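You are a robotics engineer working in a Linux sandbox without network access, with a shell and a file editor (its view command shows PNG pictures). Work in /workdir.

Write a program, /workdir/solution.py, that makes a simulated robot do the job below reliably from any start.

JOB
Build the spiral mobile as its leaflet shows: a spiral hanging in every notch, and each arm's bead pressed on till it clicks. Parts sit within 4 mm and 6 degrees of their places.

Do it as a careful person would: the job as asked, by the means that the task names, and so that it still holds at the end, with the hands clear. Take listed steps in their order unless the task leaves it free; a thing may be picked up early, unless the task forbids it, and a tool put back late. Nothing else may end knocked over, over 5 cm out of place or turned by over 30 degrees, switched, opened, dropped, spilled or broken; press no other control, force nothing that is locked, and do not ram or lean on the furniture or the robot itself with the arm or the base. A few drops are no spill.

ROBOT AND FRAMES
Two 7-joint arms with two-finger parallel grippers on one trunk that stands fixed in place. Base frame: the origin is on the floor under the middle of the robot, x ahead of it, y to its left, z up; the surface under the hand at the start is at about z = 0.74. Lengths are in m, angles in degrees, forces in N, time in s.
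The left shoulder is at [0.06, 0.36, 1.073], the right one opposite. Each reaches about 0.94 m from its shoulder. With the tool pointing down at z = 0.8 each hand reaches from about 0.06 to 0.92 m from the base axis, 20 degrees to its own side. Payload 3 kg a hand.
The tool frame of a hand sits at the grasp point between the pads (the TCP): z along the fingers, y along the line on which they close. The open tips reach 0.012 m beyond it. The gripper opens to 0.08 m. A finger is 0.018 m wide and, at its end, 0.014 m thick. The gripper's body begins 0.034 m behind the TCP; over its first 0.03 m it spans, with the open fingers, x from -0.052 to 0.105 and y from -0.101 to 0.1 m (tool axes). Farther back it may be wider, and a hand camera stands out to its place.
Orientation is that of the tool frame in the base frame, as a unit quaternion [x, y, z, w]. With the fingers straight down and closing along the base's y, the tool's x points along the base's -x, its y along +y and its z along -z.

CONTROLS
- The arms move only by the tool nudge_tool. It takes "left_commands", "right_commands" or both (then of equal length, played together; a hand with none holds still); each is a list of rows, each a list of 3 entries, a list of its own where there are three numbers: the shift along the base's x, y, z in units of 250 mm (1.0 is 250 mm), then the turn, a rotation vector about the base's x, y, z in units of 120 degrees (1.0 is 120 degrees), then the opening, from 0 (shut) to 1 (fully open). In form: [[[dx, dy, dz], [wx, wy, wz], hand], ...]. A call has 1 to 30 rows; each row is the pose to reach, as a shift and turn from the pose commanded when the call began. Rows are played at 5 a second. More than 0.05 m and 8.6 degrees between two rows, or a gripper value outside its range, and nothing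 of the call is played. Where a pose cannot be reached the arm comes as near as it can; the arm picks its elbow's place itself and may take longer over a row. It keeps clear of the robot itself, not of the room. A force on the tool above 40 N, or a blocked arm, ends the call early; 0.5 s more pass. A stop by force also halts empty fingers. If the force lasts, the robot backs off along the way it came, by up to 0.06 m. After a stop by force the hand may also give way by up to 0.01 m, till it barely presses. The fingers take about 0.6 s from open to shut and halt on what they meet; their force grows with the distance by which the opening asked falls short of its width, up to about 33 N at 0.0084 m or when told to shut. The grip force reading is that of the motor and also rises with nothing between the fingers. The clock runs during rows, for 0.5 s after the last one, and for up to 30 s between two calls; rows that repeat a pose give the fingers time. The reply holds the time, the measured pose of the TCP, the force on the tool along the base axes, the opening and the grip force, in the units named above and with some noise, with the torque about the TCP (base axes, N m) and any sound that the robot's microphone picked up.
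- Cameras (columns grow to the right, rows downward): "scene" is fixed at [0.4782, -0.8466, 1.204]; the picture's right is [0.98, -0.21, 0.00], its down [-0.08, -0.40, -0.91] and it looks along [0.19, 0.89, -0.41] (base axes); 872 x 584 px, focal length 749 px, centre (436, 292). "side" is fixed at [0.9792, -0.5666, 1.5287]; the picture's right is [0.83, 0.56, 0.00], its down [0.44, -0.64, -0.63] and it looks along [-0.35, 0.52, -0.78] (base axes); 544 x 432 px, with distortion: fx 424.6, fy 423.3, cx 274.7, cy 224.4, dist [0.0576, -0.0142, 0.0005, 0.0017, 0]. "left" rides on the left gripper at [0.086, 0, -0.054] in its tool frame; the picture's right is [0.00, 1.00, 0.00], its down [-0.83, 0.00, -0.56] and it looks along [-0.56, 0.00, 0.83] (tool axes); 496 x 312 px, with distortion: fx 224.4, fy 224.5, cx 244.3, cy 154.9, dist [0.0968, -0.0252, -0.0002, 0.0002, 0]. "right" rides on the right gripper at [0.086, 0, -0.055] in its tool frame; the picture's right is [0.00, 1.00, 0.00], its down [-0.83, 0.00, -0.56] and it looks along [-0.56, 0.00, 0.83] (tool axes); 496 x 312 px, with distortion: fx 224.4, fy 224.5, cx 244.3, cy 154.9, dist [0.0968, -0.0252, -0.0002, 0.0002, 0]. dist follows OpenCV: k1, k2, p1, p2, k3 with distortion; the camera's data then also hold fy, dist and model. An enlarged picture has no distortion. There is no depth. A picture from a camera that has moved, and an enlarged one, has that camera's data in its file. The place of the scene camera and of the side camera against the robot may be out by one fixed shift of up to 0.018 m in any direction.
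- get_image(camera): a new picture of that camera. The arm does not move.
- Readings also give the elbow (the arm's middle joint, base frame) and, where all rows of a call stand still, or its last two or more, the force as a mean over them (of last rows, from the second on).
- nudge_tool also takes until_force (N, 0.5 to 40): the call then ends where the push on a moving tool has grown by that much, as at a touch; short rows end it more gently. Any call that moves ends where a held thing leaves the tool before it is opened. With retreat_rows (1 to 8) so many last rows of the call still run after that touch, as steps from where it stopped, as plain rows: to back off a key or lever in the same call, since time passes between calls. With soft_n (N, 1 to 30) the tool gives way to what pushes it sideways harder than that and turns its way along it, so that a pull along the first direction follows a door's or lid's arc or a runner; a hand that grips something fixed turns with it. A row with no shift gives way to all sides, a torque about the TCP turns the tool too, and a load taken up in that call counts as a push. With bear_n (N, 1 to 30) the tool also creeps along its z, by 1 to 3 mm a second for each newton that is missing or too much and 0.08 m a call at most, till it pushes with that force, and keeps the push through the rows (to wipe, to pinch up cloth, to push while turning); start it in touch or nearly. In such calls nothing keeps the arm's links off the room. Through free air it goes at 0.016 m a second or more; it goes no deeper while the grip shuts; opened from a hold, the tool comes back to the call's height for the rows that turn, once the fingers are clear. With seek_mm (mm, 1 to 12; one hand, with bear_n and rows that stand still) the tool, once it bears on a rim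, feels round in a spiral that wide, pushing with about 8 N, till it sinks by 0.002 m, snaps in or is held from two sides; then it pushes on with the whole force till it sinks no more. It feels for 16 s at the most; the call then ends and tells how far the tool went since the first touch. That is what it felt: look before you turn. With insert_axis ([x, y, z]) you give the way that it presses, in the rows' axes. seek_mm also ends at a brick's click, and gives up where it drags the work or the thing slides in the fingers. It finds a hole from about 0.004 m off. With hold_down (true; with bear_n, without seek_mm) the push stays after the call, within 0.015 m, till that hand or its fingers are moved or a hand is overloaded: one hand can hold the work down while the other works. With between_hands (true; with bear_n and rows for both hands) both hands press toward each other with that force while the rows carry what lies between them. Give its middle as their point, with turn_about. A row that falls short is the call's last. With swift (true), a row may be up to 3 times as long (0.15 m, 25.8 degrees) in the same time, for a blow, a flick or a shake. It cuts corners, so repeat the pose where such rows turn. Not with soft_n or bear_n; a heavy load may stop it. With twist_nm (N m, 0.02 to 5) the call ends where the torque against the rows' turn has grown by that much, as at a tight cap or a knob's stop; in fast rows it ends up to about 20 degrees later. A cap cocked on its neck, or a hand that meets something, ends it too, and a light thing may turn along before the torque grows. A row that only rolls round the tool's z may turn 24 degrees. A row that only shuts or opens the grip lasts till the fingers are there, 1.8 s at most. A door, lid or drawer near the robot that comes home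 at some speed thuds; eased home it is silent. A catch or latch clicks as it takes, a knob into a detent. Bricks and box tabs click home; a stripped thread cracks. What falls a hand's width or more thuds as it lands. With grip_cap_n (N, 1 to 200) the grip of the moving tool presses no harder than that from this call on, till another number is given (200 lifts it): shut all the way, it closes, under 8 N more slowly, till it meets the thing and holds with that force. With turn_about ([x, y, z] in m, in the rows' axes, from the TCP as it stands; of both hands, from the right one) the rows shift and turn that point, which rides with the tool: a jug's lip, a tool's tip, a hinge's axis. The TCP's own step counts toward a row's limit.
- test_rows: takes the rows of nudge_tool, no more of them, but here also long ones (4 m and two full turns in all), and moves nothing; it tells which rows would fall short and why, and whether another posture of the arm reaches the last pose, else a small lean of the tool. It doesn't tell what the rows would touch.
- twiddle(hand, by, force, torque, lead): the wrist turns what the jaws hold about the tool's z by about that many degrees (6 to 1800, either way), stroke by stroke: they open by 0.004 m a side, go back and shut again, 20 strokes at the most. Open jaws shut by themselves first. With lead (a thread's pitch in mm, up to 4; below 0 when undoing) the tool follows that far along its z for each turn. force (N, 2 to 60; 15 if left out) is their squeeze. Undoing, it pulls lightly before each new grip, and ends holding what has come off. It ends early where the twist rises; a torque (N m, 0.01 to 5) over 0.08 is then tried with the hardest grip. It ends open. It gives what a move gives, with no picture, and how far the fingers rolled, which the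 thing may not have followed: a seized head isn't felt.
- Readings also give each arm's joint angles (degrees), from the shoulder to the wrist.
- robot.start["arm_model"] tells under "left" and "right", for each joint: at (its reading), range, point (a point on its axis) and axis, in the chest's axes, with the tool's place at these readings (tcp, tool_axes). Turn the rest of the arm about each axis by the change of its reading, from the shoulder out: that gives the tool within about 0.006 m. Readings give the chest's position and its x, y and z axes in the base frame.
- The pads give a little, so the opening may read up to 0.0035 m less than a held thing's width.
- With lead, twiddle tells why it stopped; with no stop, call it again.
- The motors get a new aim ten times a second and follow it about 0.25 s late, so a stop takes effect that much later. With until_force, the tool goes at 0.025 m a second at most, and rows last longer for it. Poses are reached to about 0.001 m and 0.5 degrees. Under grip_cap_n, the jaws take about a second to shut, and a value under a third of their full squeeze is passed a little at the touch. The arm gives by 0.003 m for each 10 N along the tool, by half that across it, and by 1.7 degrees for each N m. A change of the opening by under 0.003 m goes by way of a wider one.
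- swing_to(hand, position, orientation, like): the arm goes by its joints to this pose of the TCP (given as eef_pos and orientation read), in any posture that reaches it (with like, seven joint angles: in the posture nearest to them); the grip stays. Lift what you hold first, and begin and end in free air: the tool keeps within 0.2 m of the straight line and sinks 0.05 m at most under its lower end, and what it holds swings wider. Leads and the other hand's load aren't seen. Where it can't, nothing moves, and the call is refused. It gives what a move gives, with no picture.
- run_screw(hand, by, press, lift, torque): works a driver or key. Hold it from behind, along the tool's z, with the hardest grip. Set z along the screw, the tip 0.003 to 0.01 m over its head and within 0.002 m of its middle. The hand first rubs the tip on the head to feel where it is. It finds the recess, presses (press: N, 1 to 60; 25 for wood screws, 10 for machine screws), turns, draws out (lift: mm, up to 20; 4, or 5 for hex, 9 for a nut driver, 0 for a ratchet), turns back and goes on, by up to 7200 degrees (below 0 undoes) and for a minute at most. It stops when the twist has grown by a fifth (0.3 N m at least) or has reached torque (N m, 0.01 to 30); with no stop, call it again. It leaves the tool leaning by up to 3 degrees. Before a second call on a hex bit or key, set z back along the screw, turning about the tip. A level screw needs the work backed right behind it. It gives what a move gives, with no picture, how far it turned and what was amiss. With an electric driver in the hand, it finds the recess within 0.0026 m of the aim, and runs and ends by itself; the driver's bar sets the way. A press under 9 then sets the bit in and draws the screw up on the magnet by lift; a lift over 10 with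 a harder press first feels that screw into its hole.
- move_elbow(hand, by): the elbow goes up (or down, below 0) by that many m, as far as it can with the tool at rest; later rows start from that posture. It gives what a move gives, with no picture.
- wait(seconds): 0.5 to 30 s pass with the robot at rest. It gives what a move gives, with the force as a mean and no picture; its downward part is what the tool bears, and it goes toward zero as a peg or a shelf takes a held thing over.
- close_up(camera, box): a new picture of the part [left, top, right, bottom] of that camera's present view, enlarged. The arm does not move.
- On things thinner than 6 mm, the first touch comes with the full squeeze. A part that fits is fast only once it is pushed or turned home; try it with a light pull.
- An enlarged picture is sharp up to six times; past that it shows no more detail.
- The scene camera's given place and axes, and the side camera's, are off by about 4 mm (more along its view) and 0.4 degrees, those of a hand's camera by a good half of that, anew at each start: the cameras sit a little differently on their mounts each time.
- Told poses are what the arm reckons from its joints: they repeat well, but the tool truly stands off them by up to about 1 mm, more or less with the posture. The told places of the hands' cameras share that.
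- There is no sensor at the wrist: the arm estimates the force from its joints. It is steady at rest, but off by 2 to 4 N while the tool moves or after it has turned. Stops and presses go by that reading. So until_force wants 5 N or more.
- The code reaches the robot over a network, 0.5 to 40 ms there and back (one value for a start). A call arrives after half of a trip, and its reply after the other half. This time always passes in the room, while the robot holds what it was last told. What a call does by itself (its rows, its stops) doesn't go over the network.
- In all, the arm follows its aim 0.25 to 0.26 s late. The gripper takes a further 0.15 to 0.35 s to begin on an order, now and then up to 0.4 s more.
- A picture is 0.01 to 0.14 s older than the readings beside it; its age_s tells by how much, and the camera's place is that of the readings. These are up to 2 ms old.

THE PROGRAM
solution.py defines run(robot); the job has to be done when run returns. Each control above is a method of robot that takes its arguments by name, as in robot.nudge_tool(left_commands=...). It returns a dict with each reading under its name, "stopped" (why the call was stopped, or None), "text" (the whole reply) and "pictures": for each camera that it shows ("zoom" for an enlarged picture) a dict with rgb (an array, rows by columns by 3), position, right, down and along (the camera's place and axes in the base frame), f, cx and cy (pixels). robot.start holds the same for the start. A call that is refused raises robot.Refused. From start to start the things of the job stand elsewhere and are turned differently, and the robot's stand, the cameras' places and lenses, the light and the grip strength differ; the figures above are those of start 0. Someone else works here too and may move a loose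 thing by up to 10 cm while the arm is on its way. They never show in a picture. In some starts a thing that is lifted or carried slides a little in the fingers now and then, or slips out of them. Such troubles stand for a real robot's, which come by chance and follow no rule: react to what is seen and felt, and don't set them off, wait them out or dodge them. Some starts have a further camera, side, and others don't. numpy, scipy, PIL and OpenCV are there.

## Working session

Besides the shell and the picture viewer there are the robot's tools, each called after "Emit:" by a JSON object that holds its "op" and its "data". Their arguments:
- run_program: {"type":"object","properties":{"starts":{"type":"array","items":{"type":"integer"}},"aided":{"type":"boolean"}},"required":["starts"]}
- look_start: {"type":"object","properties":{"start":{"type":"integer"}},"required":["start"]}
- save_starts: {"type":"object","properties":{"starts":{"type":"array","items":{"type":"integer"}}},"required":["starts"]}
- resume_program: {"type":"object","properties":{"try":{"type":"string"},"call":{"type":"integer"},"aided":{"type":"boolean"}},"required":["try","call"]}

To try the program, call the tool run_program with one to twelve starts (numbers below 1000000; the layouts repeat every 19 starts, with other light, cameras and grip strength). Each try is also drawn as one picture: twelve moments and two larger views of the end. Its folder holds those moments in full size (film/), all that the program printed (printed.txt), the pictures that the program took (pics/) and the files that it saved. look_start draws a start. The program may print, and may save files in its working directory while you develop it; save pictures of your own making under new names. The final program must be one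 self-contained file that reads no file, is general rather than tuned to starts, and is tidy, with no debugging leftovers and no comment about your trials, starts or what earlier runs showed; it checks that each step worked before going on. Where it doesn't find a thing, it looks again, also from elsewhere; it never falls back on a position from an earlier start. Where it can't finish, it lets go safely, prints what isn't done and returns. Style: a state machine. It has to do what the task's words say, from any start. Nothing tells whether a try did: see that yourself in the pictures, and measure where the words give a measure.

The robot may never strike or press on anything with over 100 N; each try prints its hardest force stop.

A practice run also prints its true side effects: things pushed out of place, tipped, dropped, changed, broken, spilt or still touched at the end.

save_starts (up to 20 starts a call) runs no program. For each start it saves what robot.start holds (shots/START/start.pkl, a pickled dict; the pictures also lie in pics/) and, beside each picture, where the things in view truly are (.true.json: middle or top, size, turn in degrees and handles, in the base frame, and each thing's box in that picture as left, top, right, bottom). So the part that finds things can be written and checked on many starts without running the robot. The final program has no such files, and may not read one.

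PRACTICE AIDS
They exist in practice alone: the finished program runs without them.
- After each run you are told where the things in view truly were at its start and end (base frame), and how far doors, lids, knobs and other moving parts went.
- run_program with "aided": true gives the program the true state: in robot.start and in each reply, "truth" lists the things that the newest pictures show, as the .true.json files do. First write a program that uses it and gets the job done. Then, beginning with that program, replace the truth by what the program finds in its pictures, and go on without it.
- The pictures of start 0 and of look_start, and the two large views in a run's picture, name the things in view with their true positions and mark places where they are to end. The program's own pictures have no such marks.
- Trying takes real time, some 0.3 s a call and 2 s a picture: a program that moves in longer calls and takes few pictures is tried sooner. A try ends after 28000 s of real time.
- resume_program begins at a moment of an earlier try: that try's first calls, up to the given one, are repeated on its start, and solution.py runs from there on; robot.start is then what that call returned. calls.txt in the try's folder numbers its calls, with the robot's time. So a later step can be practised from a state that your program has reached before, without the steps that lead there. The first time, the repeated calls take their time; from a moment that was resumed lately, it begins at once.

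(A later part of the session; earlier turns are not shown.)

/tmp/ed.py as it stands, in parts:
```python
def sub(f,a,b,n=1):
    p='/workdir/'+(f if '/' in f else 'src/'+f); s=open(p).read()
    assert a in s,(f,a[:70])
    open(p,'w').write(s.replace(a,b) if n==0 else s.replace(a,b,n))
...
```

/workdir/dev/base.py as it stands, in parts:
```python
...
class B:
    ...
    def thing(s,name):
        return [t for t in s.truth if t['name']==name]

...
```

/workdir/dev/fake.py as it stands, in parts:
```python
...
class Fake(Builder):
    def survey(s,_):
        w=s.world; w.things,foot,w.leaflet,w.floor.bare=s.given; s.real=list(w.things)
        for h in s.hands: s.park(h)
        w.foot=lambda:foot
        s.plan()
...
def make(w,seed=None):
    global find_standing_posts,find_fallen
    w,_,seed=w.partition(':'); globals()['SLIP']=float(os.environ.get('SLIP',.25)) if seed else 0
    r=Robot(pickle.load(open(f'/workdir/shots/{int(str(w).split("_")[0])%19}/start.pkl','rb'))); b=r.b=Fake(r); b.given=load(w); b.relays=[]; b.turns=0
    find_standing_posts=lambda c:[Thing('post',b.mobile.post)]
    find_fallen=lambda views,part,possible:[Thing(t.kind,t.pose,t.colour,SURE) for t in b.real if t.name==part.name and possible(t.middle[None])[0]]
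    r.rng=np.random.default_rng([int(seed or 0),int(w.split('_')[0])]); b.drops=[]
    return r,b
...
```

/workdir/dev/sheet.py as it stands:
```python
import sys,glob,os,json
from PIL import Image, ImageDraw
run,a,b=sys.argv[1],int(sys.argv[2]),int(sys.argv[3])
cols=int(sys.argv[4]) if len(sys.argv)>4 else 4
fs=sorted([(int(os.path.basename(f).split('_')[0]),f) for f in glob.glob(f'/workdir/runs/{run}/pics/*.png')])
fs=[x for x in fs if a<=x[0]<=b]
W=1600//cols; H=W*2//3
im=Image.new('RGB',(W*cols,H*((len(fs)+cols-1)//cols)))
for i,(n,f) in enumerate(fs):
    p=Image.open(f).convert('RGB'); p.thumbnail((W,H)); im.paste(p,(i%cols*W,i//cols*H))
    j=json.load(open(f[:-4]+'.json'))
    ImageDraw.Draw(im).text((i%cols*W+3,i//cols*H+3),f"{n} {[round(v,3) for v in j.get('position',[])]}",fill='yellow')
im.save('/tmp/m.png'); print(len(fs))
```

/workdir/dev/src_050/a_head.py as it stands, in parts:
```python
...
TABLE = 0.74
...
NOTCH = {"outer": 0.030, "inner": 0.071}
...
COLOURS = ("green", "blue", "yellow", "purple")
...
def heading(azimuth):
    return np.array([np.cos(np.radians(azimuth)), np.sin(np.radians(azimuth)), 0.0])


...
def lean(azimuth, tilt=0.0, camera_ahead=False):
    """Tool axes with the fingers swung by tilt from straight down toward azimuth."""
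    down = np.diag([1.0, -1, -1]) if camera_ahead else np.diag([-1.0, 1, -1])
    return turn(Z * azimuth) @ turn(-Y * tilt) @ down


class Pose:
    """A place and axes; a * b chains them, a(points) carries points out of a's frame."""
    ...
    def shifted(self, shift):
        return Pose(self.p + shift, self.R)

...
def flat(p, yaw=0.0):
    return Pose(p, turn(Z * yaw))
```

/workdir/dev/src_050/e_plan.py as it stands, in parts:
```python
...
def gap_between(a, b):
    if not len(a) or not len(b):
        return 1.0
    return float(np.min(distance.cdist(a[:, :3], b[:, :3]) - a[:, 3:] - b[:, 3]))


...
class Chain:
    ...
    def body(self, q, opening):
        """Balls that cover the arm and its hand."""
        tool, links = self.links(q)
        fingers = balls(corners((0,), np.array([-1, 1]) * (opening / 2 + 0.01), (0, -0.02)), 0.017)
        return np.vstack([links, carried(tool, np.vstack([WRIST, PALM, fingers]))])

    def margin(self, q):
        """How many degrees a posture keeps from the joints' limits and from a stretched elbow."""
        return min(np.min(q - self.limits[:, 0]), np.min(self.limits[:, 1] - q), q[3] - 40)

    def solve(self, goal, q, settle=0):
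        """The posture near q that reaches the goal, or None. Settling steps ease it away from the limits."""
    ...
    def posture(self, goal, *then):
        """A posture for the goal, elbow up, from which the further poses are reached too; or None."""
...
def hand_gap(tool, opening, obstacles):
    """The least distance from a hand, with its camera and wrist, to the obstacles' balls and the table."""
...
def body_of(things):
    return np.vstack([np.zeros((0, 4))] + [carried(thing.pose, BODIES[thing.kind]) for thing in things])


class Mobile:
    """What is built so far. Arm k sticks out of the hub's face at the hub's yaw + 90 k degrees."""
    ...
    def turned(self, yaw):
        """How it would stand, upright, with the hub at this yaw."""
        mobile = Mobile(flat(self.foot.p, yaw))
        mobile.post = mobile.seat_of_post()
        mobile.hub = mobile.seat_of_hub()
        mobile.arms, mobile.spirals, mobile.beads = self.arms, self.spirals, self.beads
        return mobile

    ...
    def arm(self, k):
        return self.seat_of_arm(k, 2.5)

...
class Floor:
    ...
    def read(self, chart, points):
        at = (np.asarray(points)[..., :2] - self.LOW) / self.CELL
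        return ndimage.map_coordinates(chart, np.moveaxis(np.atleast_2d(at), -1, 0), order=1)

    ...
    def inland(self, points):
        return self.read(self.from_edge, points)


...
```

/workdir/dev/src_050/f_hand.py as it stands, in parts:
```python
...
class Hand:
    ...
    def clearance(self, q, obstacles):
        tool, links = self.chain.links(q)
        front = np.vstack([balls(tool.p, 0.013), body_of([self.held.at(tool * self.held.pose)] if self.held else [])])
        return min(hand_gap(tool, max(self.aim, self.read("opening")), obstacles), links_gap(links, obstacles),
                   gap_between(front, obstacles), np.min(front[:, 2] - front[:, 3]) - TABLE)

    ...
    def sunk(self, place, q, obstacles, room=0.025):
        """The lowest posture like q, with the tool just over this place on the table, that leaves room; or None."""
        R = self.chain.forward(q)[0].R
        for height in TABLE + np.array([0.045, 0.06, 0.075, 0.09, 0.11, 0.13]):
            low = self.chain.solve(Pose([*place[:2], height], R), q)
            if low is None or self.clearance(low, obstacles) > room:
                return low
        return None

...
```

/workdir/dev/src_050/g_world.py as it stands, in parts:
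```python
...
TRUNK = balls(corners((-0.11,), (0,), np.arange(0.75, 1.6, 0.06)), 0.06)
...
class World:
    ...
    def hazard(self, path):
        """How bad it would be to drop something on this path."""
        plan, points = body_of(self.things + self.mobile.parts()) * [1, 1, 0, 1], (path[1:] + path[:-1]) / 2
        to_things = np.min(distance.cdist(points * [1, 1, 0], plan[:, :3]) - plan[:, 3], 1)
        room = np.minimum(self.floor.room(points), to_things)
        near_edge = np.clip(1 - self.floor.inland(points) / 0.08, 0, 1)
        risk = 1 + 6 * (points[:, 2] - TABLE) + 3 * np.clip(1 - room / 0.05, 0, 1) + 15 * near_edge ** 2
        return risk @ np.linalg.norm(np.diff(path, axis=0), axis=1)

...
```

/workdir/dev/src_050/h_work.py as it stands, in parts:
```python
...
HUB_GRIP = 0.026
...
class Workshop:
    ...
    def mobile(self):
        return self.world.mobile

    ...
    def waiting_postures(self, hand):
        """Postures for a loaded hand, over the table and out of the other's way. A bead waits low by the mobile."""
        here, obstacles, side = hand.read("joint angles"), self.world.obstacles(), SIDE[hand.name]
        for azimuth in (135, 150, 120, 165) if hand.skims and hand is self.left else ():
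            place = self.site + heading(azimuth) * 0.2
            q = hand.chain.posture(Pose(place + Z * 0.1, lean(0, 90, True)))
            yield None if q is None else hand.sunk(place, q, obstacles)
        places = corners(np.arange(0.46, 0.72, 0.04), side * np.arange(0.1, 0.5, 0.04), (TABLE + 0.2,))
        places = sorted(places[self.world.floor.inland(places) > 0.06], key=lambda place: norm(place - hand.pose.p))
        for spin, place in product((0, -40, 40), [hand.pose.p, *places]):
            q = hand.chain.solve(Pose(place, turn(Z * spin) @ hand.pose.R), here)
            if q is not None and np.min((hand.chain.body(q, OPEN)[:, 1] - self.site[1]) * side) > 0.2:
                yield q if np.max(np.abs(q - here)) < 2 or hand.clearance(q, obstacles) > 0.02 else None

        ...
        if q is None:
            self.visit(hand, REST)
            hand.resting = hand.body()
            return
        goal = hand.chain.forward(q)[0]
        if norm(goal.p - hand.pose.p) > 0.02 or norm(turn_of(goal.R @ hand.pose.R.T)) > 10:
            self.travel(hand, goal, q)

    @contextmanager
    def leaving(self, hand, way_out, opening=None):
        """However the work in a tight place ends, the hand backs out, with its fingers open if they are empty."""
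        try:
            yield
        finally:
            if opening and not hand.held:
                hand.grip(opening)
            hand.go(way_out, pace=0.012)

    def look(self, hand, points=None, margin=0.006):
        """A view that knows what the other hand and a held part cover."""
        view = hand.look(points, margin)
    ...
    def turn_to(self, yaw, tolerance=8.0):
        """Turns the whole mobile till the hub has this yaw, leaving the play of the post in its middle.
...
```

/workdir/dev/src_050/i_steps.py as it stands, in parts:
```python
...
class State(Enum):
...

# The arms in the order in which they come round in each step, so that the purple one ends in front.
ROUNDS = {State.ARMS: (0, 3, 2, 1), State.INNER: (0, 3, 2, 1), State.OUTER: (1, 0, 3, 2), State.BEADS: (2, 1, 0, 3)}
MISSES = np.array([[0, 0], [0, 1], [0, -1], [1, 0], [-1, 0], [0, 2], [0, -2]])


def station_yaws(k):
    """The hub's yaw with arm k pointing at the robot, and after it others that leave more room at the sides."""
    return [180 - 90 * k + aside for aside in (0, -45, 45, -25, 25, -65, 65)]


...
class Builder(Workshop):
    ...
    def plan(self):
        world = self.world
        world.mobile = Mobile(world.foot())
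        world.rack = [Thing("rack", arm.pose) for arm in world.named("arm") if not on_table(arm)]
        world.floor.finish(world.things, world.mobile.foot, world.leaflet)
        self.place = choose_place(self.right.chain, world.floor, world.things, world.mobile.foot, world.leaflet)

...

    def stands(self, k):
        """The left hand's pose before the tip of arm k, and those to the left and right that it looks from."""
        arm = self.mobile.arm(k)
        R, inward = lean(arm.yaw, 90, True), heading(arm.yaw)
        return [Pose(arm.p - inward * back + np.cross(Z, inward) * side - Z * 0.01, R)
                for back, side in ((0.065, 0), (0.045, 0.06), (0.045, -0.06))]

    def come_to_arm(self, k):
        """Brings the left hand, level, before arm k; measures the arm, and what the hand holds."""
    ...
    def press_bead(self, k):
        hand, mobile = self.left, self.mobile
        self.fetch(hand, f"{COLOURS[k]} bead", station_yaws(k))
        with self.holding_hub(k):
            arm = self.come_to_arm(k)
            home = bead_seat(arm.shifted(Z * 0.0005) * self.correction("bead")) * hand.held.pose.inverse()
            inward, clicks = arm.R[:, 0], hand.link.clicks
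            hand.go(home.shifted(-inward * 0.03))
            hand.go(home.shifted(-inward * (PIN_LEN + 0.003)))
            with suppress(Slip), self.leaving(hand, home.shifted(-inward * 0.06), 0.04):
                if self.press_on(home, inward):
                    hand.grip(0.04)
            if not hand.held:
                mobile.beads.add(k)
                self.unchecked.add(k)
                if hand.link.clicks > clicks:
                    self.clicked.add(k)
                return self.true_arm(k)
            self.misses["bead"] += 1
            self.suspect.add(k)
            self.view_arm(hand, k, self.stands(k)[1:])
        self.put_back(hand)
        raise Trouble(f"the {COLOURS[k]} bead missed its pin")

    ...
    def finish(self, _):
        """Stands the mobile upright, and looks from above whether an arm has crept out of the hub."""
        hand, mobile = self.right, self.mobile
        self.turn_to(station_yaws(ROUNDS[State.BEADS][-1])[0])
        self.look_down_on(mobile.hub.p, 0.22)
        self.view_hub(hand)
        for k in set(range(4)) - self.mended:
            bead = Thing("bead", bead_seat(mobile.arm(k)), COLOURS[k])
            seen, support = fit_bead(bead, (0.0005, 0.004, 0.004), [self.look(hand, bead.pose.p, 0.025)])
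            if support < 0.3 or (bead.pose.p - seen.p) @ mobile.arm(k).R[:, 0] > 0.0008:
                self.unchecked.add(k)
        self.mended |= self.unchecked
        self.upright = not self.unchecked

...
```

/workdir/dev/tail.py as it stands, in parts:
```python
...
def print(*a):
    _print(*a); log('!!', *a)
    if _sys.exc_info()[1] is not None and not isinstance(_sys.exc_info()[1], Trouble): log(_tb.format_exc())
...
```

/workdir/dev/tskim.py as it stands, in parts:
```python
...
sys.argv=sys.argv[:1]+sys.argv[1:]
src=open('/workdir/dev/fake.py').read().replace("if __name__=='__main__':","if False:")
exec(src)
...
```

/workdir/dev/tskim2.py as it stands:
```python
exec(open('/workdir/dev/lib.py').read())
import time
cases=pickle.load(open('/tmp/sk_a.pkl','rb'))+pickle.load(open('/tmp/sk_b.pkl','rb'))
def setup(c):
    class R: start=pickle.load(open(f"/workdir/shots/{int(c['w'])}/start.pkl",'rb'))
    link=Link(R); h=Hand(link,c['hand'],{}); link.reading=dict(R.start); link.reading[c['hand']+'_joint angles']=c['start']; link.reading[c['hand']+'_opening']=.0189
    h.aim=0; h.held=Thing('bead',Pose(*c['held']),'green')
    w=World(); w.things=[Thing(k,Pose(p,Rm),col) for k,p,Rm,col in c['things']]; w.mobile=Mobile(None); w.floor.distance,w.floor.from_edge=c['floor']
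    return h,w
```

```bash
cd /workdir; cat dev/fk.sh; ls dev; sed -n 1,200p dev/fake.py | cut -c1-260
```

```text
#!/bin/bash
# fk.sh worlds... : two at a time
cd /workdir; export OMP_NUM_THREADS=1 OPENBLAS_NUM_THREADS=1; printf "%s\n" "$@" | xargs -P2 -I{} sh -c 'timeout ${T:-120} python3 dev/fake.py {} > /tmp/fk_{}.txt 2>&1 || echo " TIMEOUT" >> /tmp/fk_{}.txt'; for w in "$@"; do cut -c1-${C:-420} /tmp/fk_$w.txt; done
base.py
calib.py
calib2.py
dev.sh
drops.py
dry.py
e1.py
ed.py
exp_bead.py
exp_bead2.py
exp_bias.py
exp_drag.py
exp_drop.py
exp_fault.py
exp_layover.py
exp_rec.py
exp_right.py
fake.py
fake_more.py
fits.py
fk.sh
kin.py
last.sh
layouts.pkl
layouts.py
lib.py
links.py
lint.py
maps.py
mk.sh
mont.py
mosaic.py
places.py
resume.py
sheet.py
shots.py
showp.py
simplan.py
solution_050.py
src_043
src_047
src_050
stuck.py
sum.sh
sups.py
tail.py
tdet.py
tex.py
tfall.py
tleaf.py
tlying.py
tpost.py
tpostfit.py
tskim.py
tskim2.py
tskim3.py
tsocket.py
why.py
worlds
# kinematic stand-in: belief = truth. usage: fake.py [-v] world ...   (world: layout number or run dir)
import sys,time,copy,traceback
exec(open('/workdir/dev/lib.py').read()); exec(open('/workdir/dev/maps.py').read())
V='-v' in sys.argv
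W={'post':.0172,'hub':.056,'arm':.0068,'bead':.0189,'spiral':.027}
def where(n=4): return '<'.join([f.name for f in traceback.extract_stack()[:-1] if 'all_src' in f.filename and f.name not in('call','play','run','step','go','swing','<module>')][::-1][:n])
class Robot:
    class Refused(Exception): pass
    def __init__(s,start):
        s.start=dict(start); s.st=dict(start); s.t=0; s.n=0; s.warn={}; s.carry=0; s.att={}; s.bead=np.zeros(3); s.bp=None; s.left={}
        ch=Pose(start['chest position'],np.array(start['chest axes']).T)
        s.ch={h:Chain(start['arm_model'][h],ch) for h in HANDS}; s.q={h:np.array(start[h+'_joint angles'],float) for h in HANDS}; s.o={h:.08 for h in HANDS}
        s.start.update(s.reply())
    def reply(s):
        r=dict(stopped=None,text='heard: snap',time=s.t); s.n+=1
        for h in HANDS:
            T=s.ch[h].forward(s.q[h])[0]
            r.update({h+'_eef_pos':T.p,h+'_orientation':Rotation.from_matrix(T.R).as_quat(),h+'_opening':s.o[h],h+'_joint angles':s.q[h].copy(),h+'_force':np.zeros(3),h+'_grip_force':0})
        return r
    def note(s,k,g):
        k=(k,where()); s.warn[k]=min(s.warn.get(k,1),g)
    def check(s,h):
        if getattr(s.b,h).skims:
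            p=s.ch[h].forward(s.q[h])[0].p
            if s.bp is not None: s.bead+=norm(p-s.bp)*np.array([1,p[2]>TABLE+.075,p[2]>TABLE+.13])
            s.bp=p
        elif not any(x.skims for x in s.b.hands): s.bp=None
        b=s.b; hand=getattr(b,h); tool,L=s.ch[h].links(s.q[h])
        if not b.world.mobile: return
        O=np.vstack([body_of(b.real),body_of(b.mobile.parts()+[b.world.leaflet])])
        g=links_gap(L,O)+.006
        if g<.005: s.note('links',g)
        loc=carried(tool.inverse(),O); g=gap_between(WRIST,loc)
        for m,hf,R in HAND_BLOCKS: g=min(g,np.min(np.linalg.norm(np.maximum(np.abs((loc[:,:3]-m)@R)-hf,0),axis=1)-loc[:,3]))
        if g<.002: s.note('palm-'+min(b.real+b.mobile.parts()+[b.world.leaflet],key=lambda t:hand_gap(tool,.2,body_of([t]))).kind,g)
        o='left' if h=='right' else 'right'; B=s.ch[h].body(s.q[h],s.o[h])[5:]
        g=gap_between(B,s.ch[o].body(s.q[o],s.o[o]))
        if g<.012: s.note('other',g)
        g=gap_between(B,TRUNK)
        if g<-.005: s.note('trunk',g)
    def nudge_tool(s,left_commands=None,right_commands=None,**k):
        h='left' if left_commands else 'right'; rows=left_commands or right_commands; C=s.ch[h]; T=C.forward(s.q[h])[0]
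        for i,(d,w,o) in enumerate(rows):
            goal=Pose(T.p+np.array(d)*.25,turn(np.array(w)*120)@T.R); m=C.margin; C.margin=lambda q:99
            q=C.solve(goal,s.q[h]); C.margin=m
            if q is None: s.note('short',-1); break
            if m(q)<3 and q[3]>43 or q[3]<32: s.note('limit',m(q)/1000)
            s.q[h]=q
            if i%3==0 or i==len(rows)-1: s.check(h)
        dt=.5+.2*len(rows); s.t+=dt; s.carry+=dt*sum(bool(x.held) for x in s.b.hands)
        s.fingers(h,o)
        if V: sys.stdout.write('\n'+' '.join(map(str,('   n',h[0],where(),C.forward(s.q[h])[0].p.round(3),s.q[h].round()))))
        return s.reply()
    def fingers(s,h,o):
        T=s.ch[h].forward(s.q[h])[0]; b=s.b
        if o>0:
            s.o[h]=o*.08
            if h in s.att:
                t=s.att.pop(h); t=t.at(T*t.pose)
                if t.middle[2]<.8: b.real.append(settle(t))
        elif h in s.att:
            s.left[h]-=1
            if s.left[h]<0 and T.p[2]>.79:
                t=s.att.pop(h); t=t.at(T*t.pose); b.real.append(fall(t,b,s.rng)); s.o[h]=0; r=b.real[-1]
                b.drops.append(f'{t.name[:2]}{t.kind[0]}@{r.middle[:2].round(2)}a{askew(r.kind,r.pose.R[2]):.0f}')
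        elif s.o[h] not in list(W.values())+[0]:
            t=min(b.real+b.mobile.parts()[1:3],key=lambda t:gap_between(body_of([t]),balls(T.p,0))); g=gap_between(body_of([t]),balls(T.p,0))
            s.o[h]=W[t.kind] if g<.008 else 0
            if t in b.real and g<.008:
                b.real.remove(t); s.att[h]=t.at(T.inverse()*t.pose); s.left[h]=s.rng.choice([0,0,1,2,3,4,6]) if s.rng.random()<SLIP else 999
    def swing_to(s,hand,position,orientation,like):
        for q in np.linspace(s.q[hand],like,6)[1:]: s.q[hand]=q; s.check(hand)
        s.t+=2; s.carry+=2*sum(bool(x.held) for x in s.b.hands)
        if V: sys.stdout.write('\n'+' '.join(map(str,('   s',hand[0],where(),np.round(position,3),s.q[hand].round()))))
        return s.reply()
    def wait(s,**k): return s.reply()
class Dummy:
    project=lambda s,p:p
    shows=lambda s,p:np.ones(len(p))
    on_level=lambda s,p,h:p
Hand.look=lambda s,*a,**k:Dummy()
fit_pose=lambda outline,guess,*a,**k:(guess,1.0)
Classes=lambda v:v; coloured=lambda *a:1.0
fit_bead=lambda b,*a,**k:(b.pose,1.0)
def load(w):
    if os.path.exists(f'/workdir/dev/worlds/{w}.pkl'):
        d=pickle.load(open(f'/workdir/dev/worlds/{w}.pkl','rb'))
        return [Thing(k,Pose(p,R),c,m) for k,p,R,c,m in d['things']],Pose(*d['foot']),Thing('leaflet',Pose(*d['leaflet'])),d['bare']
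    T,edge=layout(int(w)); g=Floor().grid; edge=edge or min(t.middle[0] for t in T)-.06
    return [t for t in T if t.kind not in('foot','leaflet')],[t for t in T if t.kind=='foot'][0].pose,[t for t in T if t.kind=='leaflet'][0],None if 0 else (g[:,0]>edge)&(g[:,1]>-.44)&(g[:,1]<max(t.middle[1] for t in T)+.05)
class Fake(Builder):
    def survey(s,_):
        w=s.world; w.things,foot,w.leaflet,w.floor.bare=s.given; s.real=list(w.things)
        for h in s.hands: s.park(h)
        w.foot=lambda:foot
        s.plan()
    def leads(s,hand,part): return [t.middle for t in s.real if t.name==part.name and not s.world.like(t)]
    def press_on(s,home,inward): s.left.go(home); return True
    def observe(s,hand,mapping=False): return list(s.world.things)
    def lower_home(s,hand,tool,depth,slack): hand.go(tool.shifted(Z*.03)); hand.go(tool)
    def relay(s,thing,*a,**k):
        s.relays.append(thing.name); t=time.process_time()
        try: return Builder.relay(s,thing,*a,**k)
        finally:
            if time.process_time()-t>20: print(f'slow relay {thing.name} {round(time.process_time()-t)}')
    def turn_to(s,yaw,*a,**k):
        s.turns+=abs(wrap(yaw-s.mobile.hub.yaw))>8; return Builder.turn_to(s,yaw,*a,**k)
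exec(open('/workdir/dev/fake_more.py').read())
def make(w,seed=None):
    global find_standing_posts,find_fallen
    w,_,seed=w.partition(':'); globals()['SLIP']=float(os.environ.get('SLIP',.25)) if seed else 0
    r=Robot(pickle.load(open(f'/workdir/shots/{int(str(w).split("_")[0])%19}/start.pkl','rb'))); b=r.b=Fake(r); b.given=load(w); b.relays=[]; b.turns=0
    find_standing_posts=lambda c:[Thing('post',b.mobile.post)]
    find_fallen=lambda views,part,possible:[Thing(t.kind,t.pose,t.colour,SURE) for t in b.real if t.name==part.name and possible(t.middle[None])[0]]
    r.rng=np.random.default_rng([int(seed or 0),int(w.split('_')[0])]); b.drops=[]
    return r,b
def trial(w):
    t=time.process_time(); r,b=make(w); print('==',w,end=' ')
    said=[]
    globals()['print']=lambda *a:said.append(a[0] if sys.exc_info()[1] is None or isinstance(sys.exc_info()[1],Trouble) else traceback.format_exc()[-260:])
    try: b.run()
    except Exception: said.append(traceback.format_exc()[-700:])
    del globals()['print']; print(' | '.join(f'{c}x {m[:110] if "File" not in m else m}' for m,c in Counter(said).items() if "slipped" not in m).replace('1x The mobile is built.','OK').replace('Trouble with ',''),end='')
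    print(f'   P={b.place[:2] if b.place is not None else None} t={r.t:.0f} carry={r.carry:.0f} cpu={time.process_time()-t:.0f} bead={r.bead.round(2)} turns={b.turns} relays={",".join(n[:2]+n.split()[-1][0] for n in b.relays)[:90]} drops={" ".join(b.drops)}')
    if 'The mobile is built.' not in said: pickle.dump(dict(things=[(t.kind,t.pose.p,t.pose.R,t.colour,t.merit) for t in b.world.things],place=b.place,mobile=(b.mobile.foot.p,b.mobile.post and 1,b.mobile.hub and b.mobile.hub.yaw,b.mobile.arms,b.mobile.spirals,
    for (k,wh),g in r.warn.items(): print(f'   ! {k} {g*1000:.0f} {wh}')
    sys.stdout.flush()
if __name__=='__main__':
    for w in sys.argv[1:]:
        if w!='-v': trial(w)
```

```bash
cd /workdir && ls dev/worlds | tr '\n' ' '; cat > dev/tstation.py <<'E'
import sys
src=open('/workdir/dev/fake.py').read().replace("if __name__=='__main__':","if 0:")
exec(src)
for w in sys.argv[1:]:
    r,b=make(w); b.survey(None); W_=b.world
    m0=Mobile(flat(b.place)); m0.arms=set(range(4)); m0.spirals=set(product(range(4),NOTCH))
    out=[]
    for az in (90,105,120,135,150,180):
        m=m0.turned(az); arm=m.arm(0)
        R,inward=lean(arm.yaw,90,True),heading(arm.yaw)
        front,*sides=[Pose(arm.p-inward*back+np.cross(Z,inward)*side-Z*.01,R) for back,side in((.065,0),(.045,.06),(.045,-.06))]
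        path=[*sides,front,front.shifted(front.R[:,2]*.14-Z*.045)]
        q=b.left.chain.posture(*path)
        g=Pose(m.hub(Z*HUB_GRIP),lean(az)); qr=b.right.chain.posture(g.shifted(Z*.08),g)
        if q is None or qr is None: out.append(f'{az}:{"L" if q is None else ""}{"R" if qr is None else ""}none'); continue
        qr=b.right.chain.solve(g,qr); O=np.vstack([body_of([W_.leaflet]),W_.floor.beyond,TRUNK]); gl=go=1; mg=99
        for p in path:
            q=b.left.chain.solve(p,q); gl=min(gl,b.left.clearance(q,O)); go=min(go,gap_between(b.left.chain.body(q,.04),b.right.chain.body(qr,.056))); mg=min(mg,b.left.chain.margin(q))
        out.append(f'{az}: in{W_.floor.inland(front.p)[0]*100:.0f}/{min(W_.floor.inland(s.p)[0] for s in sides)*100:.0f} leaf{gl*100:.0f} oth{go*100:.0f} m{mg:.0f} q6={qr[6]:.0f}')
    print(w,b.place[:2].round(2),' | '.join(out))
E
python3 dev/tstation.py $(ls dev/worlds | sed 's/.pkl//' | sort -n | head -24)
```

```text
0.pkl 0_57.pkl 1.pkl 10.pkl 11.pkl 12.pkl 13.pkl 14.pkl 15.pkl 16.pkl 17.pkl 18.pkl 2.pkl 29_a.pkl 2_59.pkl 3.pkl 4.pkl 5.pkl 6.pkl 7.pkl 8.pkl 9.pkl 0 [ 0.74 -0.1 ] 90: in18/12 leaf8 oth6 m24 q6=-69 | 105: in19/14 leaf8 oth6 m43 q6=-84 | 120: in15/11 leaf8 oth6 m29 q6=-99 | 135:Lnone | 150:Lnone | 180: in5/7 leaf8 oth6 m42 q6=-158
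0_57 [ 0.74 -0.1 ] 90: in18/12 leaf8 oth6 m24 q6=-69 | 105: in19/14 leaf8 oth6 m43 q6=-84 | 120: in15/11 leaf8 oth6 m29 q6=-99 | 135:Lnone | 150:Lnone | 180: in5/7 leaf8 oth6 m42 q6=-158
1 [ 0.69 -0.13] 90: in18/12 leaf8 oth6 m40 q6=-70 | 105: in19/14 leaf8 oth6 m48 q6=-85 | 120: in15/11 leaf8 oth6 m22 q6=-100 | 135:Lnone | 150:Lnone | 180: in5/7 leaf8 oth6 m48 q6=-159
2 [ 0.72 -0.04] 90: in19/13 leaf8 oth6 m33 q6=-64 | 105: in17/12 leaf8 oth6 m49 q6=-79 | 120: in13/9 leaf8 oth6 m34 q6=-94 | 135:Lnone | 150:Lnone | 180: in3/5 leaf8 oth6 m37 q6=-154
2_59 [ 0.72 -0.04] 90: in19/13 leaf8 oth6 m33 q6=-64 | 105: in17/12 leaf8 oth6 m49 q6=-79 | 120: in13/9 leaf8 oth6 m34 q6=-94 | 135:Lnone | 150:Lnone | 180: in3/5 leaf8 oth6 m37 q6=-154
3 [ 0.67 -0.05] 90: in14/8 leaf5 oth6 m48 q6=-63 | 105: in20/13 leaf8 oth6 m41 q6=-78 | 120: in18/14 leaf8 oth6 m30 q6=-93 | 135:Lnone | 150:Lnone | 180: in8/10 leaf8 oth6 m35 q6=-153
4 [0.67 0.  ] 90: in20/15 leaf8 oth6 m49 q6=-59 | 105: in17/12 leaf8 oth6 m40 q6=-74 | 120: in13/9 leaf8 oth6 m28 q6=-89 | 135: in9/6 leaf8 oth6 m7 q6=-104 | 150:Lnone | 180: in3/5 leaf8 oth6 m28 q6=-149
5 [ 0.65 -0.02] 90: in15/9 leaf5 oth6 m51 q6=-60 | 105: in20/13 leaf8 oth6 m37 q6=-75 | 120: in16/12 leaf8 oth6 m25 q6=-90 | 135:Lnone | 150:Lnone | 180: in6/8 leaf8 oth6 m29 q6=-150
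6 [0.64 0.07] 90: in20/13 leaf8 oth6 m52 q6=-53 | 105: in19/14 leaf8 oth6 m35 q6=-68 | 120: in15/11 leaf8 oth6 m21 q6=-83 | 135: in11/8 leaf8 oth6 m12 q6=-98 | 150:Lnone | 180: in5/7 leaf8 oth6 m16 q6=-143
7 [ 0.61 -0.01] 90: in22/16 leaf8 oth6 m46 q6=-58 | 105: in16/11 leaf8 oth6 m30 q6=-73 | 120: in12/8 leaf8 oth6 m18 q6=-88 | 135:Lnone | 150:Lnone | 180: in2/4 leaf8 oth6 m23 q6=-147
8 [0.65 0.04] 90: in20/15 leaf8 oth6 m52 q6=-56 | 105: in15/10 leaf8 oth6 m36 q6=-71 | 120: in11/7 leaf8 oth6 m23 q6=-86 | 135: in7/4 leaf8 oth6 m11 q6=-101 | 150:Lnone | 180: in1/3 leaf8 oth6 m21 q6=-146
9 [ 0.65 -0.07] 90: in18/12 leaf8 oth6 m50 q6=-64 | 105: in20/15 leaf8 oth6 m39 q6=-79 | 120: in16/12 leaf8 oth6 m26 q6=-94 | 135:Lnone | 150:Lnone | 180: in6/8 leaf8 oth6 m36 q6=-154
10 [ 0.73 -0.06] 90: in18/12 leaf8 oth6 m29 q6=-66 | 105: in18/13 leaf8 oth6 m47 q6=-81 | 120: in14/10 leaf8 oth6 m33 q6=-96 | 135:Lnone | 150:Lnone | 180: in4/6 leaf8 oth6 m39 q6=-155
11 [ 0.67 -0.01] 90: in13/7 leaf3 oth6 m49 q6=-60 | 105: in18/12 leaf8 oth6 m40 q6=-75 | 120: in18/14 leaf8 oth6 m28 q6=-90 | 135:Lnone | 150:Lnone | 180: in8/10 leaf8 oth6 m30 q6=-150
12 [0.7 0. ] 90: in16/10 leaf7 oth6 m40 q6=-61 | 105: in20/15 leaf8 oth6 m46 q6=-76 | 120: in16/12 leaf8 oth6 m33 q6=-91 | 135: in12/9 leaf8 oth6 m9 q6=-106 | 150:Lnone | 180: in6/8 leaf8 oth6 m32 q6=-150
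13 [0.7 0. ] 90: in21/15 leaf8 oth6 m40 q6=-61 | 105: in15/10 leaf8 oth6 m46 q6=-76 | 120: in11/7 leaf8 oth6 m33 q6=-91 | 135: in7/4 leaf8 oth6 m9 q6=-106 | 150:Lnone | 180: in1/3 leaf8 oth6 m32 q6=-150
14 [0.62 0.02] 90: in20/14 leaf8 oth6 m48 q6=-56 | 105: in17/12 leaf8 oth6 m31 q6=-71 | 120: in13/9 leaf8 oth6 m19 q6=-86 | 135:Lnone | 150:Lnone | 180: in3/5 leaf8 oth6 m20 q6=-146
15 [0.67 0.03] 90: in15/9 leaf8 oth6 m48 q6=-57 | 105: in20/14 leaf8 oth6 m40 q6=-72 | 120: in18/14 leaf8 oth6 m27 q6=-87 | 135: in14/11 leaf8 oth6 m11 q6=-102 | 150:Lnone | 180: in8/10 leaf8 oth6 m24 q6=-147
16 [ 0.72 -0.04] 90: in21/15 leaf8 oth6 m33 q6=-64 | 105: in17/12 leaf8 oth6 m49 q6=-79 | 120: in13/9 leaf8 oth6 m34 q6=-94 | 135:Lnone | 150:Lnone | 180: in3/5 leaf8 oth6 m37 q6=-154
17 [ 0.61 -0.06] 90: in20/14 leaf8 oth6 m46 q6=-61 | 105: in16/11 leaf8 oth6 m31 q6=-76 | 120: in12/8 leaf8 oth6 m21 q6=-91 | 135:Lnone | 150:Lnone | 180: in2/4 leaf8 oth6 m31 q6=-151
18 [0.68 0.03] 90: in20/14 leaf8 oth6 m45 q6=-58 | 105: in18/13 leaf8 oth6 m42 q6=-73 | 120: in14/10 leaf8 oth6 m28 q6=-88 | 135: in10/7 leaf8 oth6 m12 q6=-103 | 150:Lnone | 180: in4/6 leaf8 oth6 m26 q6=-148
29_a [ 0.73 -0.06] 90: in18/13 leaf8 oth6 m29 q6=-66 | 105: in18/13 leaf8 oth6 m47 q6=-81 | 120: in14/10 leaf8 oth6 m33 q6=-96 | 135:Lnone | 150:Lnone | 180: in4/6 leaf8 oth6 m39 q6=-155
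```

```bash
cd /workdir && cat > /tmp/e1.py <<'E'
exec(open('/workdir/dev/ed.py').read())
f='src/i_steps.py'
sub(f,'''# The arms in the order in which they come round in each step, so that the purple one ends in front.
ROUNDS = {State.ARMS: (0, 3, 2, 1), State.INNER: (0, 3, 2, 1), State.OUTER: (1, 0, 3, 2), State.BEADS: (2, 1, 0, 3)}
''','''# The arms in the order in which they come round in each step, so that the purple one ends in front.
ROUNDS = {State.ARMS: (0, 3, 2, 1), State.INNER: (0, 3, 2, 1), State.OUTER: (1, 0, 3, 2), State.BEADS: (1, 0, 3, 2)}
''')
sub(f,'''def station_yaws(k):
    """The hub's yaw with arm k pointing at the robot, and after it others that leave more room at the sides."""
    return [180 - 90 * k + aside for aside in (0, -45, 45, -25, 25, -65, 65)]
''','''def station_yaws(k, azimuth=180):
    """The hub's yaw with arm k pointing at the robot, or this way; after it others that leave room elsewhere."""
    return [azimuth - 90 * k + aside for aside in (0, -45, 45, -25, 25, -65, 65)]


def stands_at(arm):
    """The left hand's pose before the tip of an arm, and those to the left and right that it looks from."""
    R, inward = lean(arm.yaw, 90, True), heading(arm.yaw)
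    return [Pose(arm.p - inward * back + np.cross(Z, inward) * side - Z * 0.01, R)
            for back, side in ((0.065, 0), (0.045, 0.06), (0.045, -0.06))]
''')
sub(f,'''    def stands(self, k):
        """The left hand's pose before the tip of arm k, and those to the left and right that it looks from."""
        arm = self.mobile.arm(k)
        R, inward = lean(arm.yaw, 90, True), heading(arm.yaw)
        return [Pose(arm.p - inward * back + np.cross(Z, inward) * side - Z * 0.01, R)
                for back, side in ((0.065, 0), (0.045, 0.06), (0.045, -0.06))]

''','''    def stands(self, k):
        return stands_at(self.mobile.arm(k))

''')
sub(f,'''    @contextmanager
    def holding_hub(self, k):
        """Turns arm k to the front, where the right hand holds the hub against presses along it."""
        self.turn_to(station_yaws(k)[0])
''','''    def bead_azimuth(self):
        """The way an arm points for its bead: to the left if there is room, where the table's edge is far."""
        card = body_of([self.world.leaflet] if self.world.leaflet else [])
        for azimuth in (90, 105, 120):
            front, *sides = stands_at(self.mobile.turned(azimuth).arm(0))
            roomy = all(hand_gap(stand, 0.046, card) > 0.04 for stand in sides)
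            if roomy and self.left.chain.posture(*sides, front) is not None:
                return azimuth
        return 180

    @contextmanager
    def holding_hub(self, k):
        """Turns arm k to the left hand, and has the right one hold the hub against presses along it."""
        self.turn_to(station_yaws(k, self.bead_azimuth())[0])
''')
sub(f,'''bead", station_yaws(k))''','''bead", station_yaws(k, self.bead_azimuth()))''')
sub(f,'''self.turn_to(station_yaws(ROUNDS[State.BEADS][-1])[0])''','''self.turn_to(station_yaws(COLOURS.index("purple"))[0])''')
f='src/h_work.py'
sub(f,'''        for azimuth in (135, 150, 120, 165) if hand.skims and hand is self.left else ():
            place = self.site + heading(azimuth) * 0.2
            q = hand.chain.posture(Pose(place + Z * 0.1, lean(0, 90, True)))
''','''        for azimuth in (110, 125, 140, 155) if hand.skims and hand is self.left else ():
            place = self.site + heading(azimuth) * 0.2
            q = hand.chain.posture(Pose(place + Z * 0.06, lean(-80, 50, True)))
''')
f='src/f_hand.py'
sub(f,'''        for height in TABLE + np.array([0.045, 0.06, 0.075, 0.09, 0.11, 0.13]):
            low = self.chain.solve(Pose([*place[:2], height], R), q)
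''','''        heights = np.array([0.045, 0.06, 0.075, 0.09, 0.11, 0.13, 0.15])
        for height in TABLE + heights[heights - 0.15 * R[2, 2] > 0.14]:
            low = self.chain.solve(Pose([*place[:2], height], R), q)
''')
sub(f,'''"""The lowest posture like q, with the tool just over this place on the table, that leaves room; or None."""''','''"""The lowest posture like q, with the tool over this place and the wrist high, that leaves room; or None."""''')
f='src/g_world.py'
sub(f,'''        risk = 1 + 6 * (points[:, 2] - TABLE) + 3 * np.clip(1 - room / 0.05, 0, 1) + 15 * near_edge ** 2
''','''        beads = body_of([thing for thing in self.things if thing.kind == "bead"])
        near_bead = np.clip(1 - np.min(distance.cdist(points[:, :2], beads[:, :2]), 1, initial=1) / 0.13, 0, 1)
        fall = points[:, 2] - TABLE
        risk = 1 + (6 + 30 * near_bead) * fall + 3 * np.clip(1 - room / 0.05, 0, 1) + 15 * near_edge ** 2
''')
E
python3 /tmp/e1.py; grep -n "^COLOURS" src/*.py; head -5 dev/lib.py | cut -c1-200
python3 - <<'E'
s=open('/workdir/dev/fake.py').read()
s=s.replace("s.bead=np.zeros(3)","s.bead=np.zeros(4)").replace("np.array([1,p[2]>TABLE+.075,p[2]>TABLE+.13])","np.array([1,p[2]>TABLE+.075,p[2]>TABLE+.13,p[2]>TABLE+.085 and p[0]<s.b.edge+.1])")
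s=s.replace("        s.plan()\n","        s.plan(); s.edge=min(w.floor.grid[w.floor.from_edge.ravel()>0][:,0])\n")
open('/workdir/dev/fake.py','w').write(s)
E
time T=200 C=200 dev/fk.sh 0 4 7 11
```

```text
src/a_head.py:39:COLOURS = ("green", "blue", "yellow", "purple")
import glob,pickle,sys,os,json
_src=''.join(open(f).read() for f in sorted(glob.glob('/workdir/src/*.py')))
open('/tmp/all_src.py','w').write(_src)
exec(compile(_src,'/tmp/all_src.py','exec'))
np.set_printoptions(precision=4,suppress=True,linewidth=200)
== 0 OK   P=[ 0.74 -0.1 ] t=1170 carry=477 cpu=34 bead=[4.09 1.56 1.39 0.  ] turns=13 relays=yeb,yes,pub drops=
== 4 OK   P=[0.67 0.  ] t=1179 carry=513 cpu=44 bead=[4.8  3.13 2.77 0.02] turns=13 relays=yeb,pus,blb drops=
   ! skim False [ 0.58 -0.22  0.8 ]->[0.6  0.19 0.79] cpu 7 0 travel<travel<park<grip_hub
== 7 OK   P=[ 0.61 -0.01] t=1128 carry=489 cpu=46 bead=[4.88 2.96 2.73 0.  ] turns=12 relays=grb,yeb drops=
   ! skim False [ 0.58 -0.23  0.8 ]->[0.54 0.18 0.79] cpu 8 0 travel<travel<park<grip_hub
== 11 OK   P=[ 0.67 -0.01] t=1164 carry=492 cpu=25 bead=[3.67 1.58 1.23 0.  ] turns=15 relays=grb,yeb drops=
real	1m21.735s
user	2m30.821s
sys	0m0.238s
```

```bash
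cd /workdir; cat dev/fake_more.py | cut -c1-240 | tail -30; cat dev/tskim3.py | cut -c1-240
```

```text
    else: R=lying(m,unit(R[:,2]*[1,1,0])).R
    t=t.at(Pose(t.pose.p,R)); return t.at(t.pose.shifted(np.r_[m[:2],TABLE+RODS[k][2]]-t.middle))
def fall(t,b,rng):
    others=np.vstack([body_of(b.real),body_of(b.mobile.parts()+[b.world.leaflet])]); h=t.middle[2]-TABLE
    for n in range(3000):
        k=t.kind; yaw=azimuth_of(t.pose.R[:,2 if k=='post' else 0])+rng.normal(0,10+200*h+n/10); R=turn(Z*yaw)
        if k=='bead' and rng.random()<.4: R=turn(Z*rng.uniform(0,360))@turn(Y*rng.uniform(85,180))
        if k=='hub' and rng.random()<h*4: R=R@turn(Y*rng.choice([90,180]))
        if k=='spiral': R=R@turn(X*rng.choice([0,0,45,-45,90]))
        if k=='post': R=lying(t.middle,heading(yaw)).R
        up=k in('spiral','post') and h>.1 and n<200 and os.environ.get('STAND')
        if up: R=turn(Z*rng.uniform(0,360))@(turn(-Y*90) if k=='spiral' else np.eye(3))
        u=t.at(Pose((0,0,0),R)); u=u.at(u.pose.shifted(np.r_[t.middle[:2]+rng.normal(0,.008+.17*h+n*5e-5,2),TABLE+({'spiral':.074,'post':.089}[k] if up else RODS[k][2])]-u.middle)); B=body_of([u])
        if gap_between(B,others)>-.001 and norm((u.middle-b.mobile.foot.p)[:2])>.07 and b.world.floor.inland(u.middle)[0]>.005: return u
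    return u
def _stroke(hand,tool,shift):
    b=hand.link.robot.b; hand.grip(0.001); hand.go(tool); hand.step(shift); hand.step(Z*.08)
    t=min(b.real,key=lambda t:gap_between(body_of([t]),balls(tool.p,0))); n=round(norm(shift)/.0245); a=np.cross(Z,unit(shift))*45*n
    b.relays.append('STROKE')
    if t.kind!='spiral' or abs(unit(shift)@t.pose.R[:,0])>.7: b.real.remove(t); b.real.append(t.at(t.pose.shifted(shift))); return
    b.real.remove(t); b.real.append(t.at(Pose(t.pose.p+unit(shift)*.0116*n,turn(a)@t.pose.R)))
Hand.stroke=_stroke
Hand.press=lambda s,goal:s.step(goal-s.pose.p)

_skim0=Hand.skim
def _skim(hand,*a):
    t=time.process_time(); p=hand.pose.p; r=_skim0(hand,*a)
    if not r or time.process_time()-t>15: hand.link.robot.note(f'skim {r} {p.round(2)}->{hand.chain.forward(a[0])[0].p.round(2)} cpu {time.process_time()-t:.0f}',0)
    return r
Hand.skim=_skim
exec(open('/workdir/dev/tskim2.py').read())
tot=np.zeros(3); bad=0; T=[]
for i,c in enumerate(cases):
    h,w=setup(c); O=c['obstacles']; t=time.process_time(); ws=[]
    def g():
        for r in islice(h.skimming_ways(c['start'],c['target'],O,w.hazard),3): ws.append(r); yield r
    r=next(h.clear_routes(g(),c['target'],O,.012),None); T.append(time.process_time()-t)
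    a,b=(h.chain.forward(q)[0].p for q in (c['start'],c['target']))
    if r is None:
        bad+=1; print(i,c['w'],c['hand'][0],a.round(2),b.round(2),c['start'].round(),'ways',len(ws),round(h.clearance(c['start'],O),3),round(T[-1],1))
    else:
        P=np.array([h.chain.forward(q)[0].p for q in r]); d=np.linalg.norm(np.diff(P,axis=0),axis=1); z=(P[1:,2]+P[:-1,2])/2-TABLE
        tot+=[d.sum(),d[z>.1].sum(),d[w.floor.inland((P[1:]+P[:-1])/2)<.03].sum()]
print('bad',bad,'len/high/edge',tot,'cpu',np.percentile(T,[50,90,100]))
```

```bash
cd /workdir && python3 dev/sheet.py 050_start112 20 130 5; awk '$1>20 && $1<135' runs/050_start112/calls.txt | tr '\n' ';'
```

```text
21
21 19.7 s close_up;22 22.4 s swing_to;23 22.4 s close_up;24 25.6 s swing_to;25 25.6 s close_up;26 28.6 s swing_to;27 33.1 s swing_to;28 35.6 s swing_to;29 35.7 s close_up;30 38.2 s swing_to;31 38.2 s close_up;32 38.8 s close_up;33 40.2 s nudge_tool;34 41.4 s nudge_tool;35 44.3 s nudge_tool;36 45.8 s nudge_tool;37 47.5 s nudge_tool;38 49.8 s nudge_tool;39 52.7 s nudge_tool;40 53.7 s swing_to;41 56.4 s nudge_tool;42 57.7 s swing_to;43 57.7 s close_up;44 58.7 s nudge_tool;45 60.9 s nudge_tool;46 78.1 s nudge_tool;47 79.6 s nudge_tool;48 80.5 s nudge_tool;49 80.5 s close_up;50 81.5 s nudge_tool;51 83.7 s nudge_tool;52 100.8 s nudge_tool;53 102.4 s nudge_tool;54 103.3 s nudge_tool;55 103.4 s close_up;56 104.3 s nudge_tool;57 106.7 s nudge_tool;58 123.9 s nudge_tool;59 125.4 s nudge_tool;60 129.5 s nudge_tool;61 132.1 s nudge_tool;62 133.1 s swing_to;63 138.0 s nudge_tool;64 139.0 s nudge_tool;65 141.5 s nudge_tool;66 144.0 s swing_to;67 145.8 s swing_to;68 148.6 s nudge_tool;69 151.4 s swing_to;70 154.0 s swing_to;71 154.1 s close_up;72 155.0 s close_up;73 157.1 s swing_to;74 157.1 s close_up;75 160.0 s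 swing_to;76 162.9 s swing_to;77 162.9 s close_up;78 168.1 s swing_to;79 170.8 s swing_to;80 170.8 s close_up;81 170.9 s close_up;82 171.9 s swing_to;83 171.9 s close_up;84 174.9 s swing_to;85 174.9 s close_up;86 175.1 s close_up;87 176.3 s nudge_tool;88 177.4 s nudge_tool;89 180.5 s nudge_tool;90 182.1 s nudge_tool;91 183.6 s nudge_tool;92 185.5 s nudge_tool;93 188.3 s nudge_tool;94 189.6 s swing_to;95 192.1 s nudge_tool;96 193.1 s swing_to;97 193.1 s close_up;98 194.1 s nudge_tool;99 197.6 s nudge_tool;100 198.7 s nudge_tool;101 199.8 s nudge_tool;102 201.4 s nudge_tool;103 205.1 s nudge_tool;104 206.2 s nudge_tool;105 207.4 s nudge_tool;106 209.1 s nudge_tool;107 210.4 s nudge_tool;108 212.6 s nudge_tool;109 214.4 s swing_to;110 216.1 s swing_to;111 216.1 s close_up;112 219.2 s swing_to;113 221.7 s swing_to;114 221.7 s close_up;115 222.2 s close_up;116 223.0 s nudge_tool;117 224.2 s nudge_tool;118 227.3 s nudge_tool;119 228.8 s nudge_tool;120 230.3 s nudge_tool;121 233.7 s nudge_tool;122 235.9 s nudge_tool;123 236.9 s swing_to;124 239.2 s nudge_tool;125 240.3 s swing_to;126 241.7 s nudge_tool;127 242.8 s nudge_tool;128 242.8 s close_up;129 244.2 s nudge_tool;130 244.2 s close_up;131 245.5 s nudge_tool;132 245.5 s close_up;133 246.5 s nudge_tool;134 249.5 s nudge_tool;
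```

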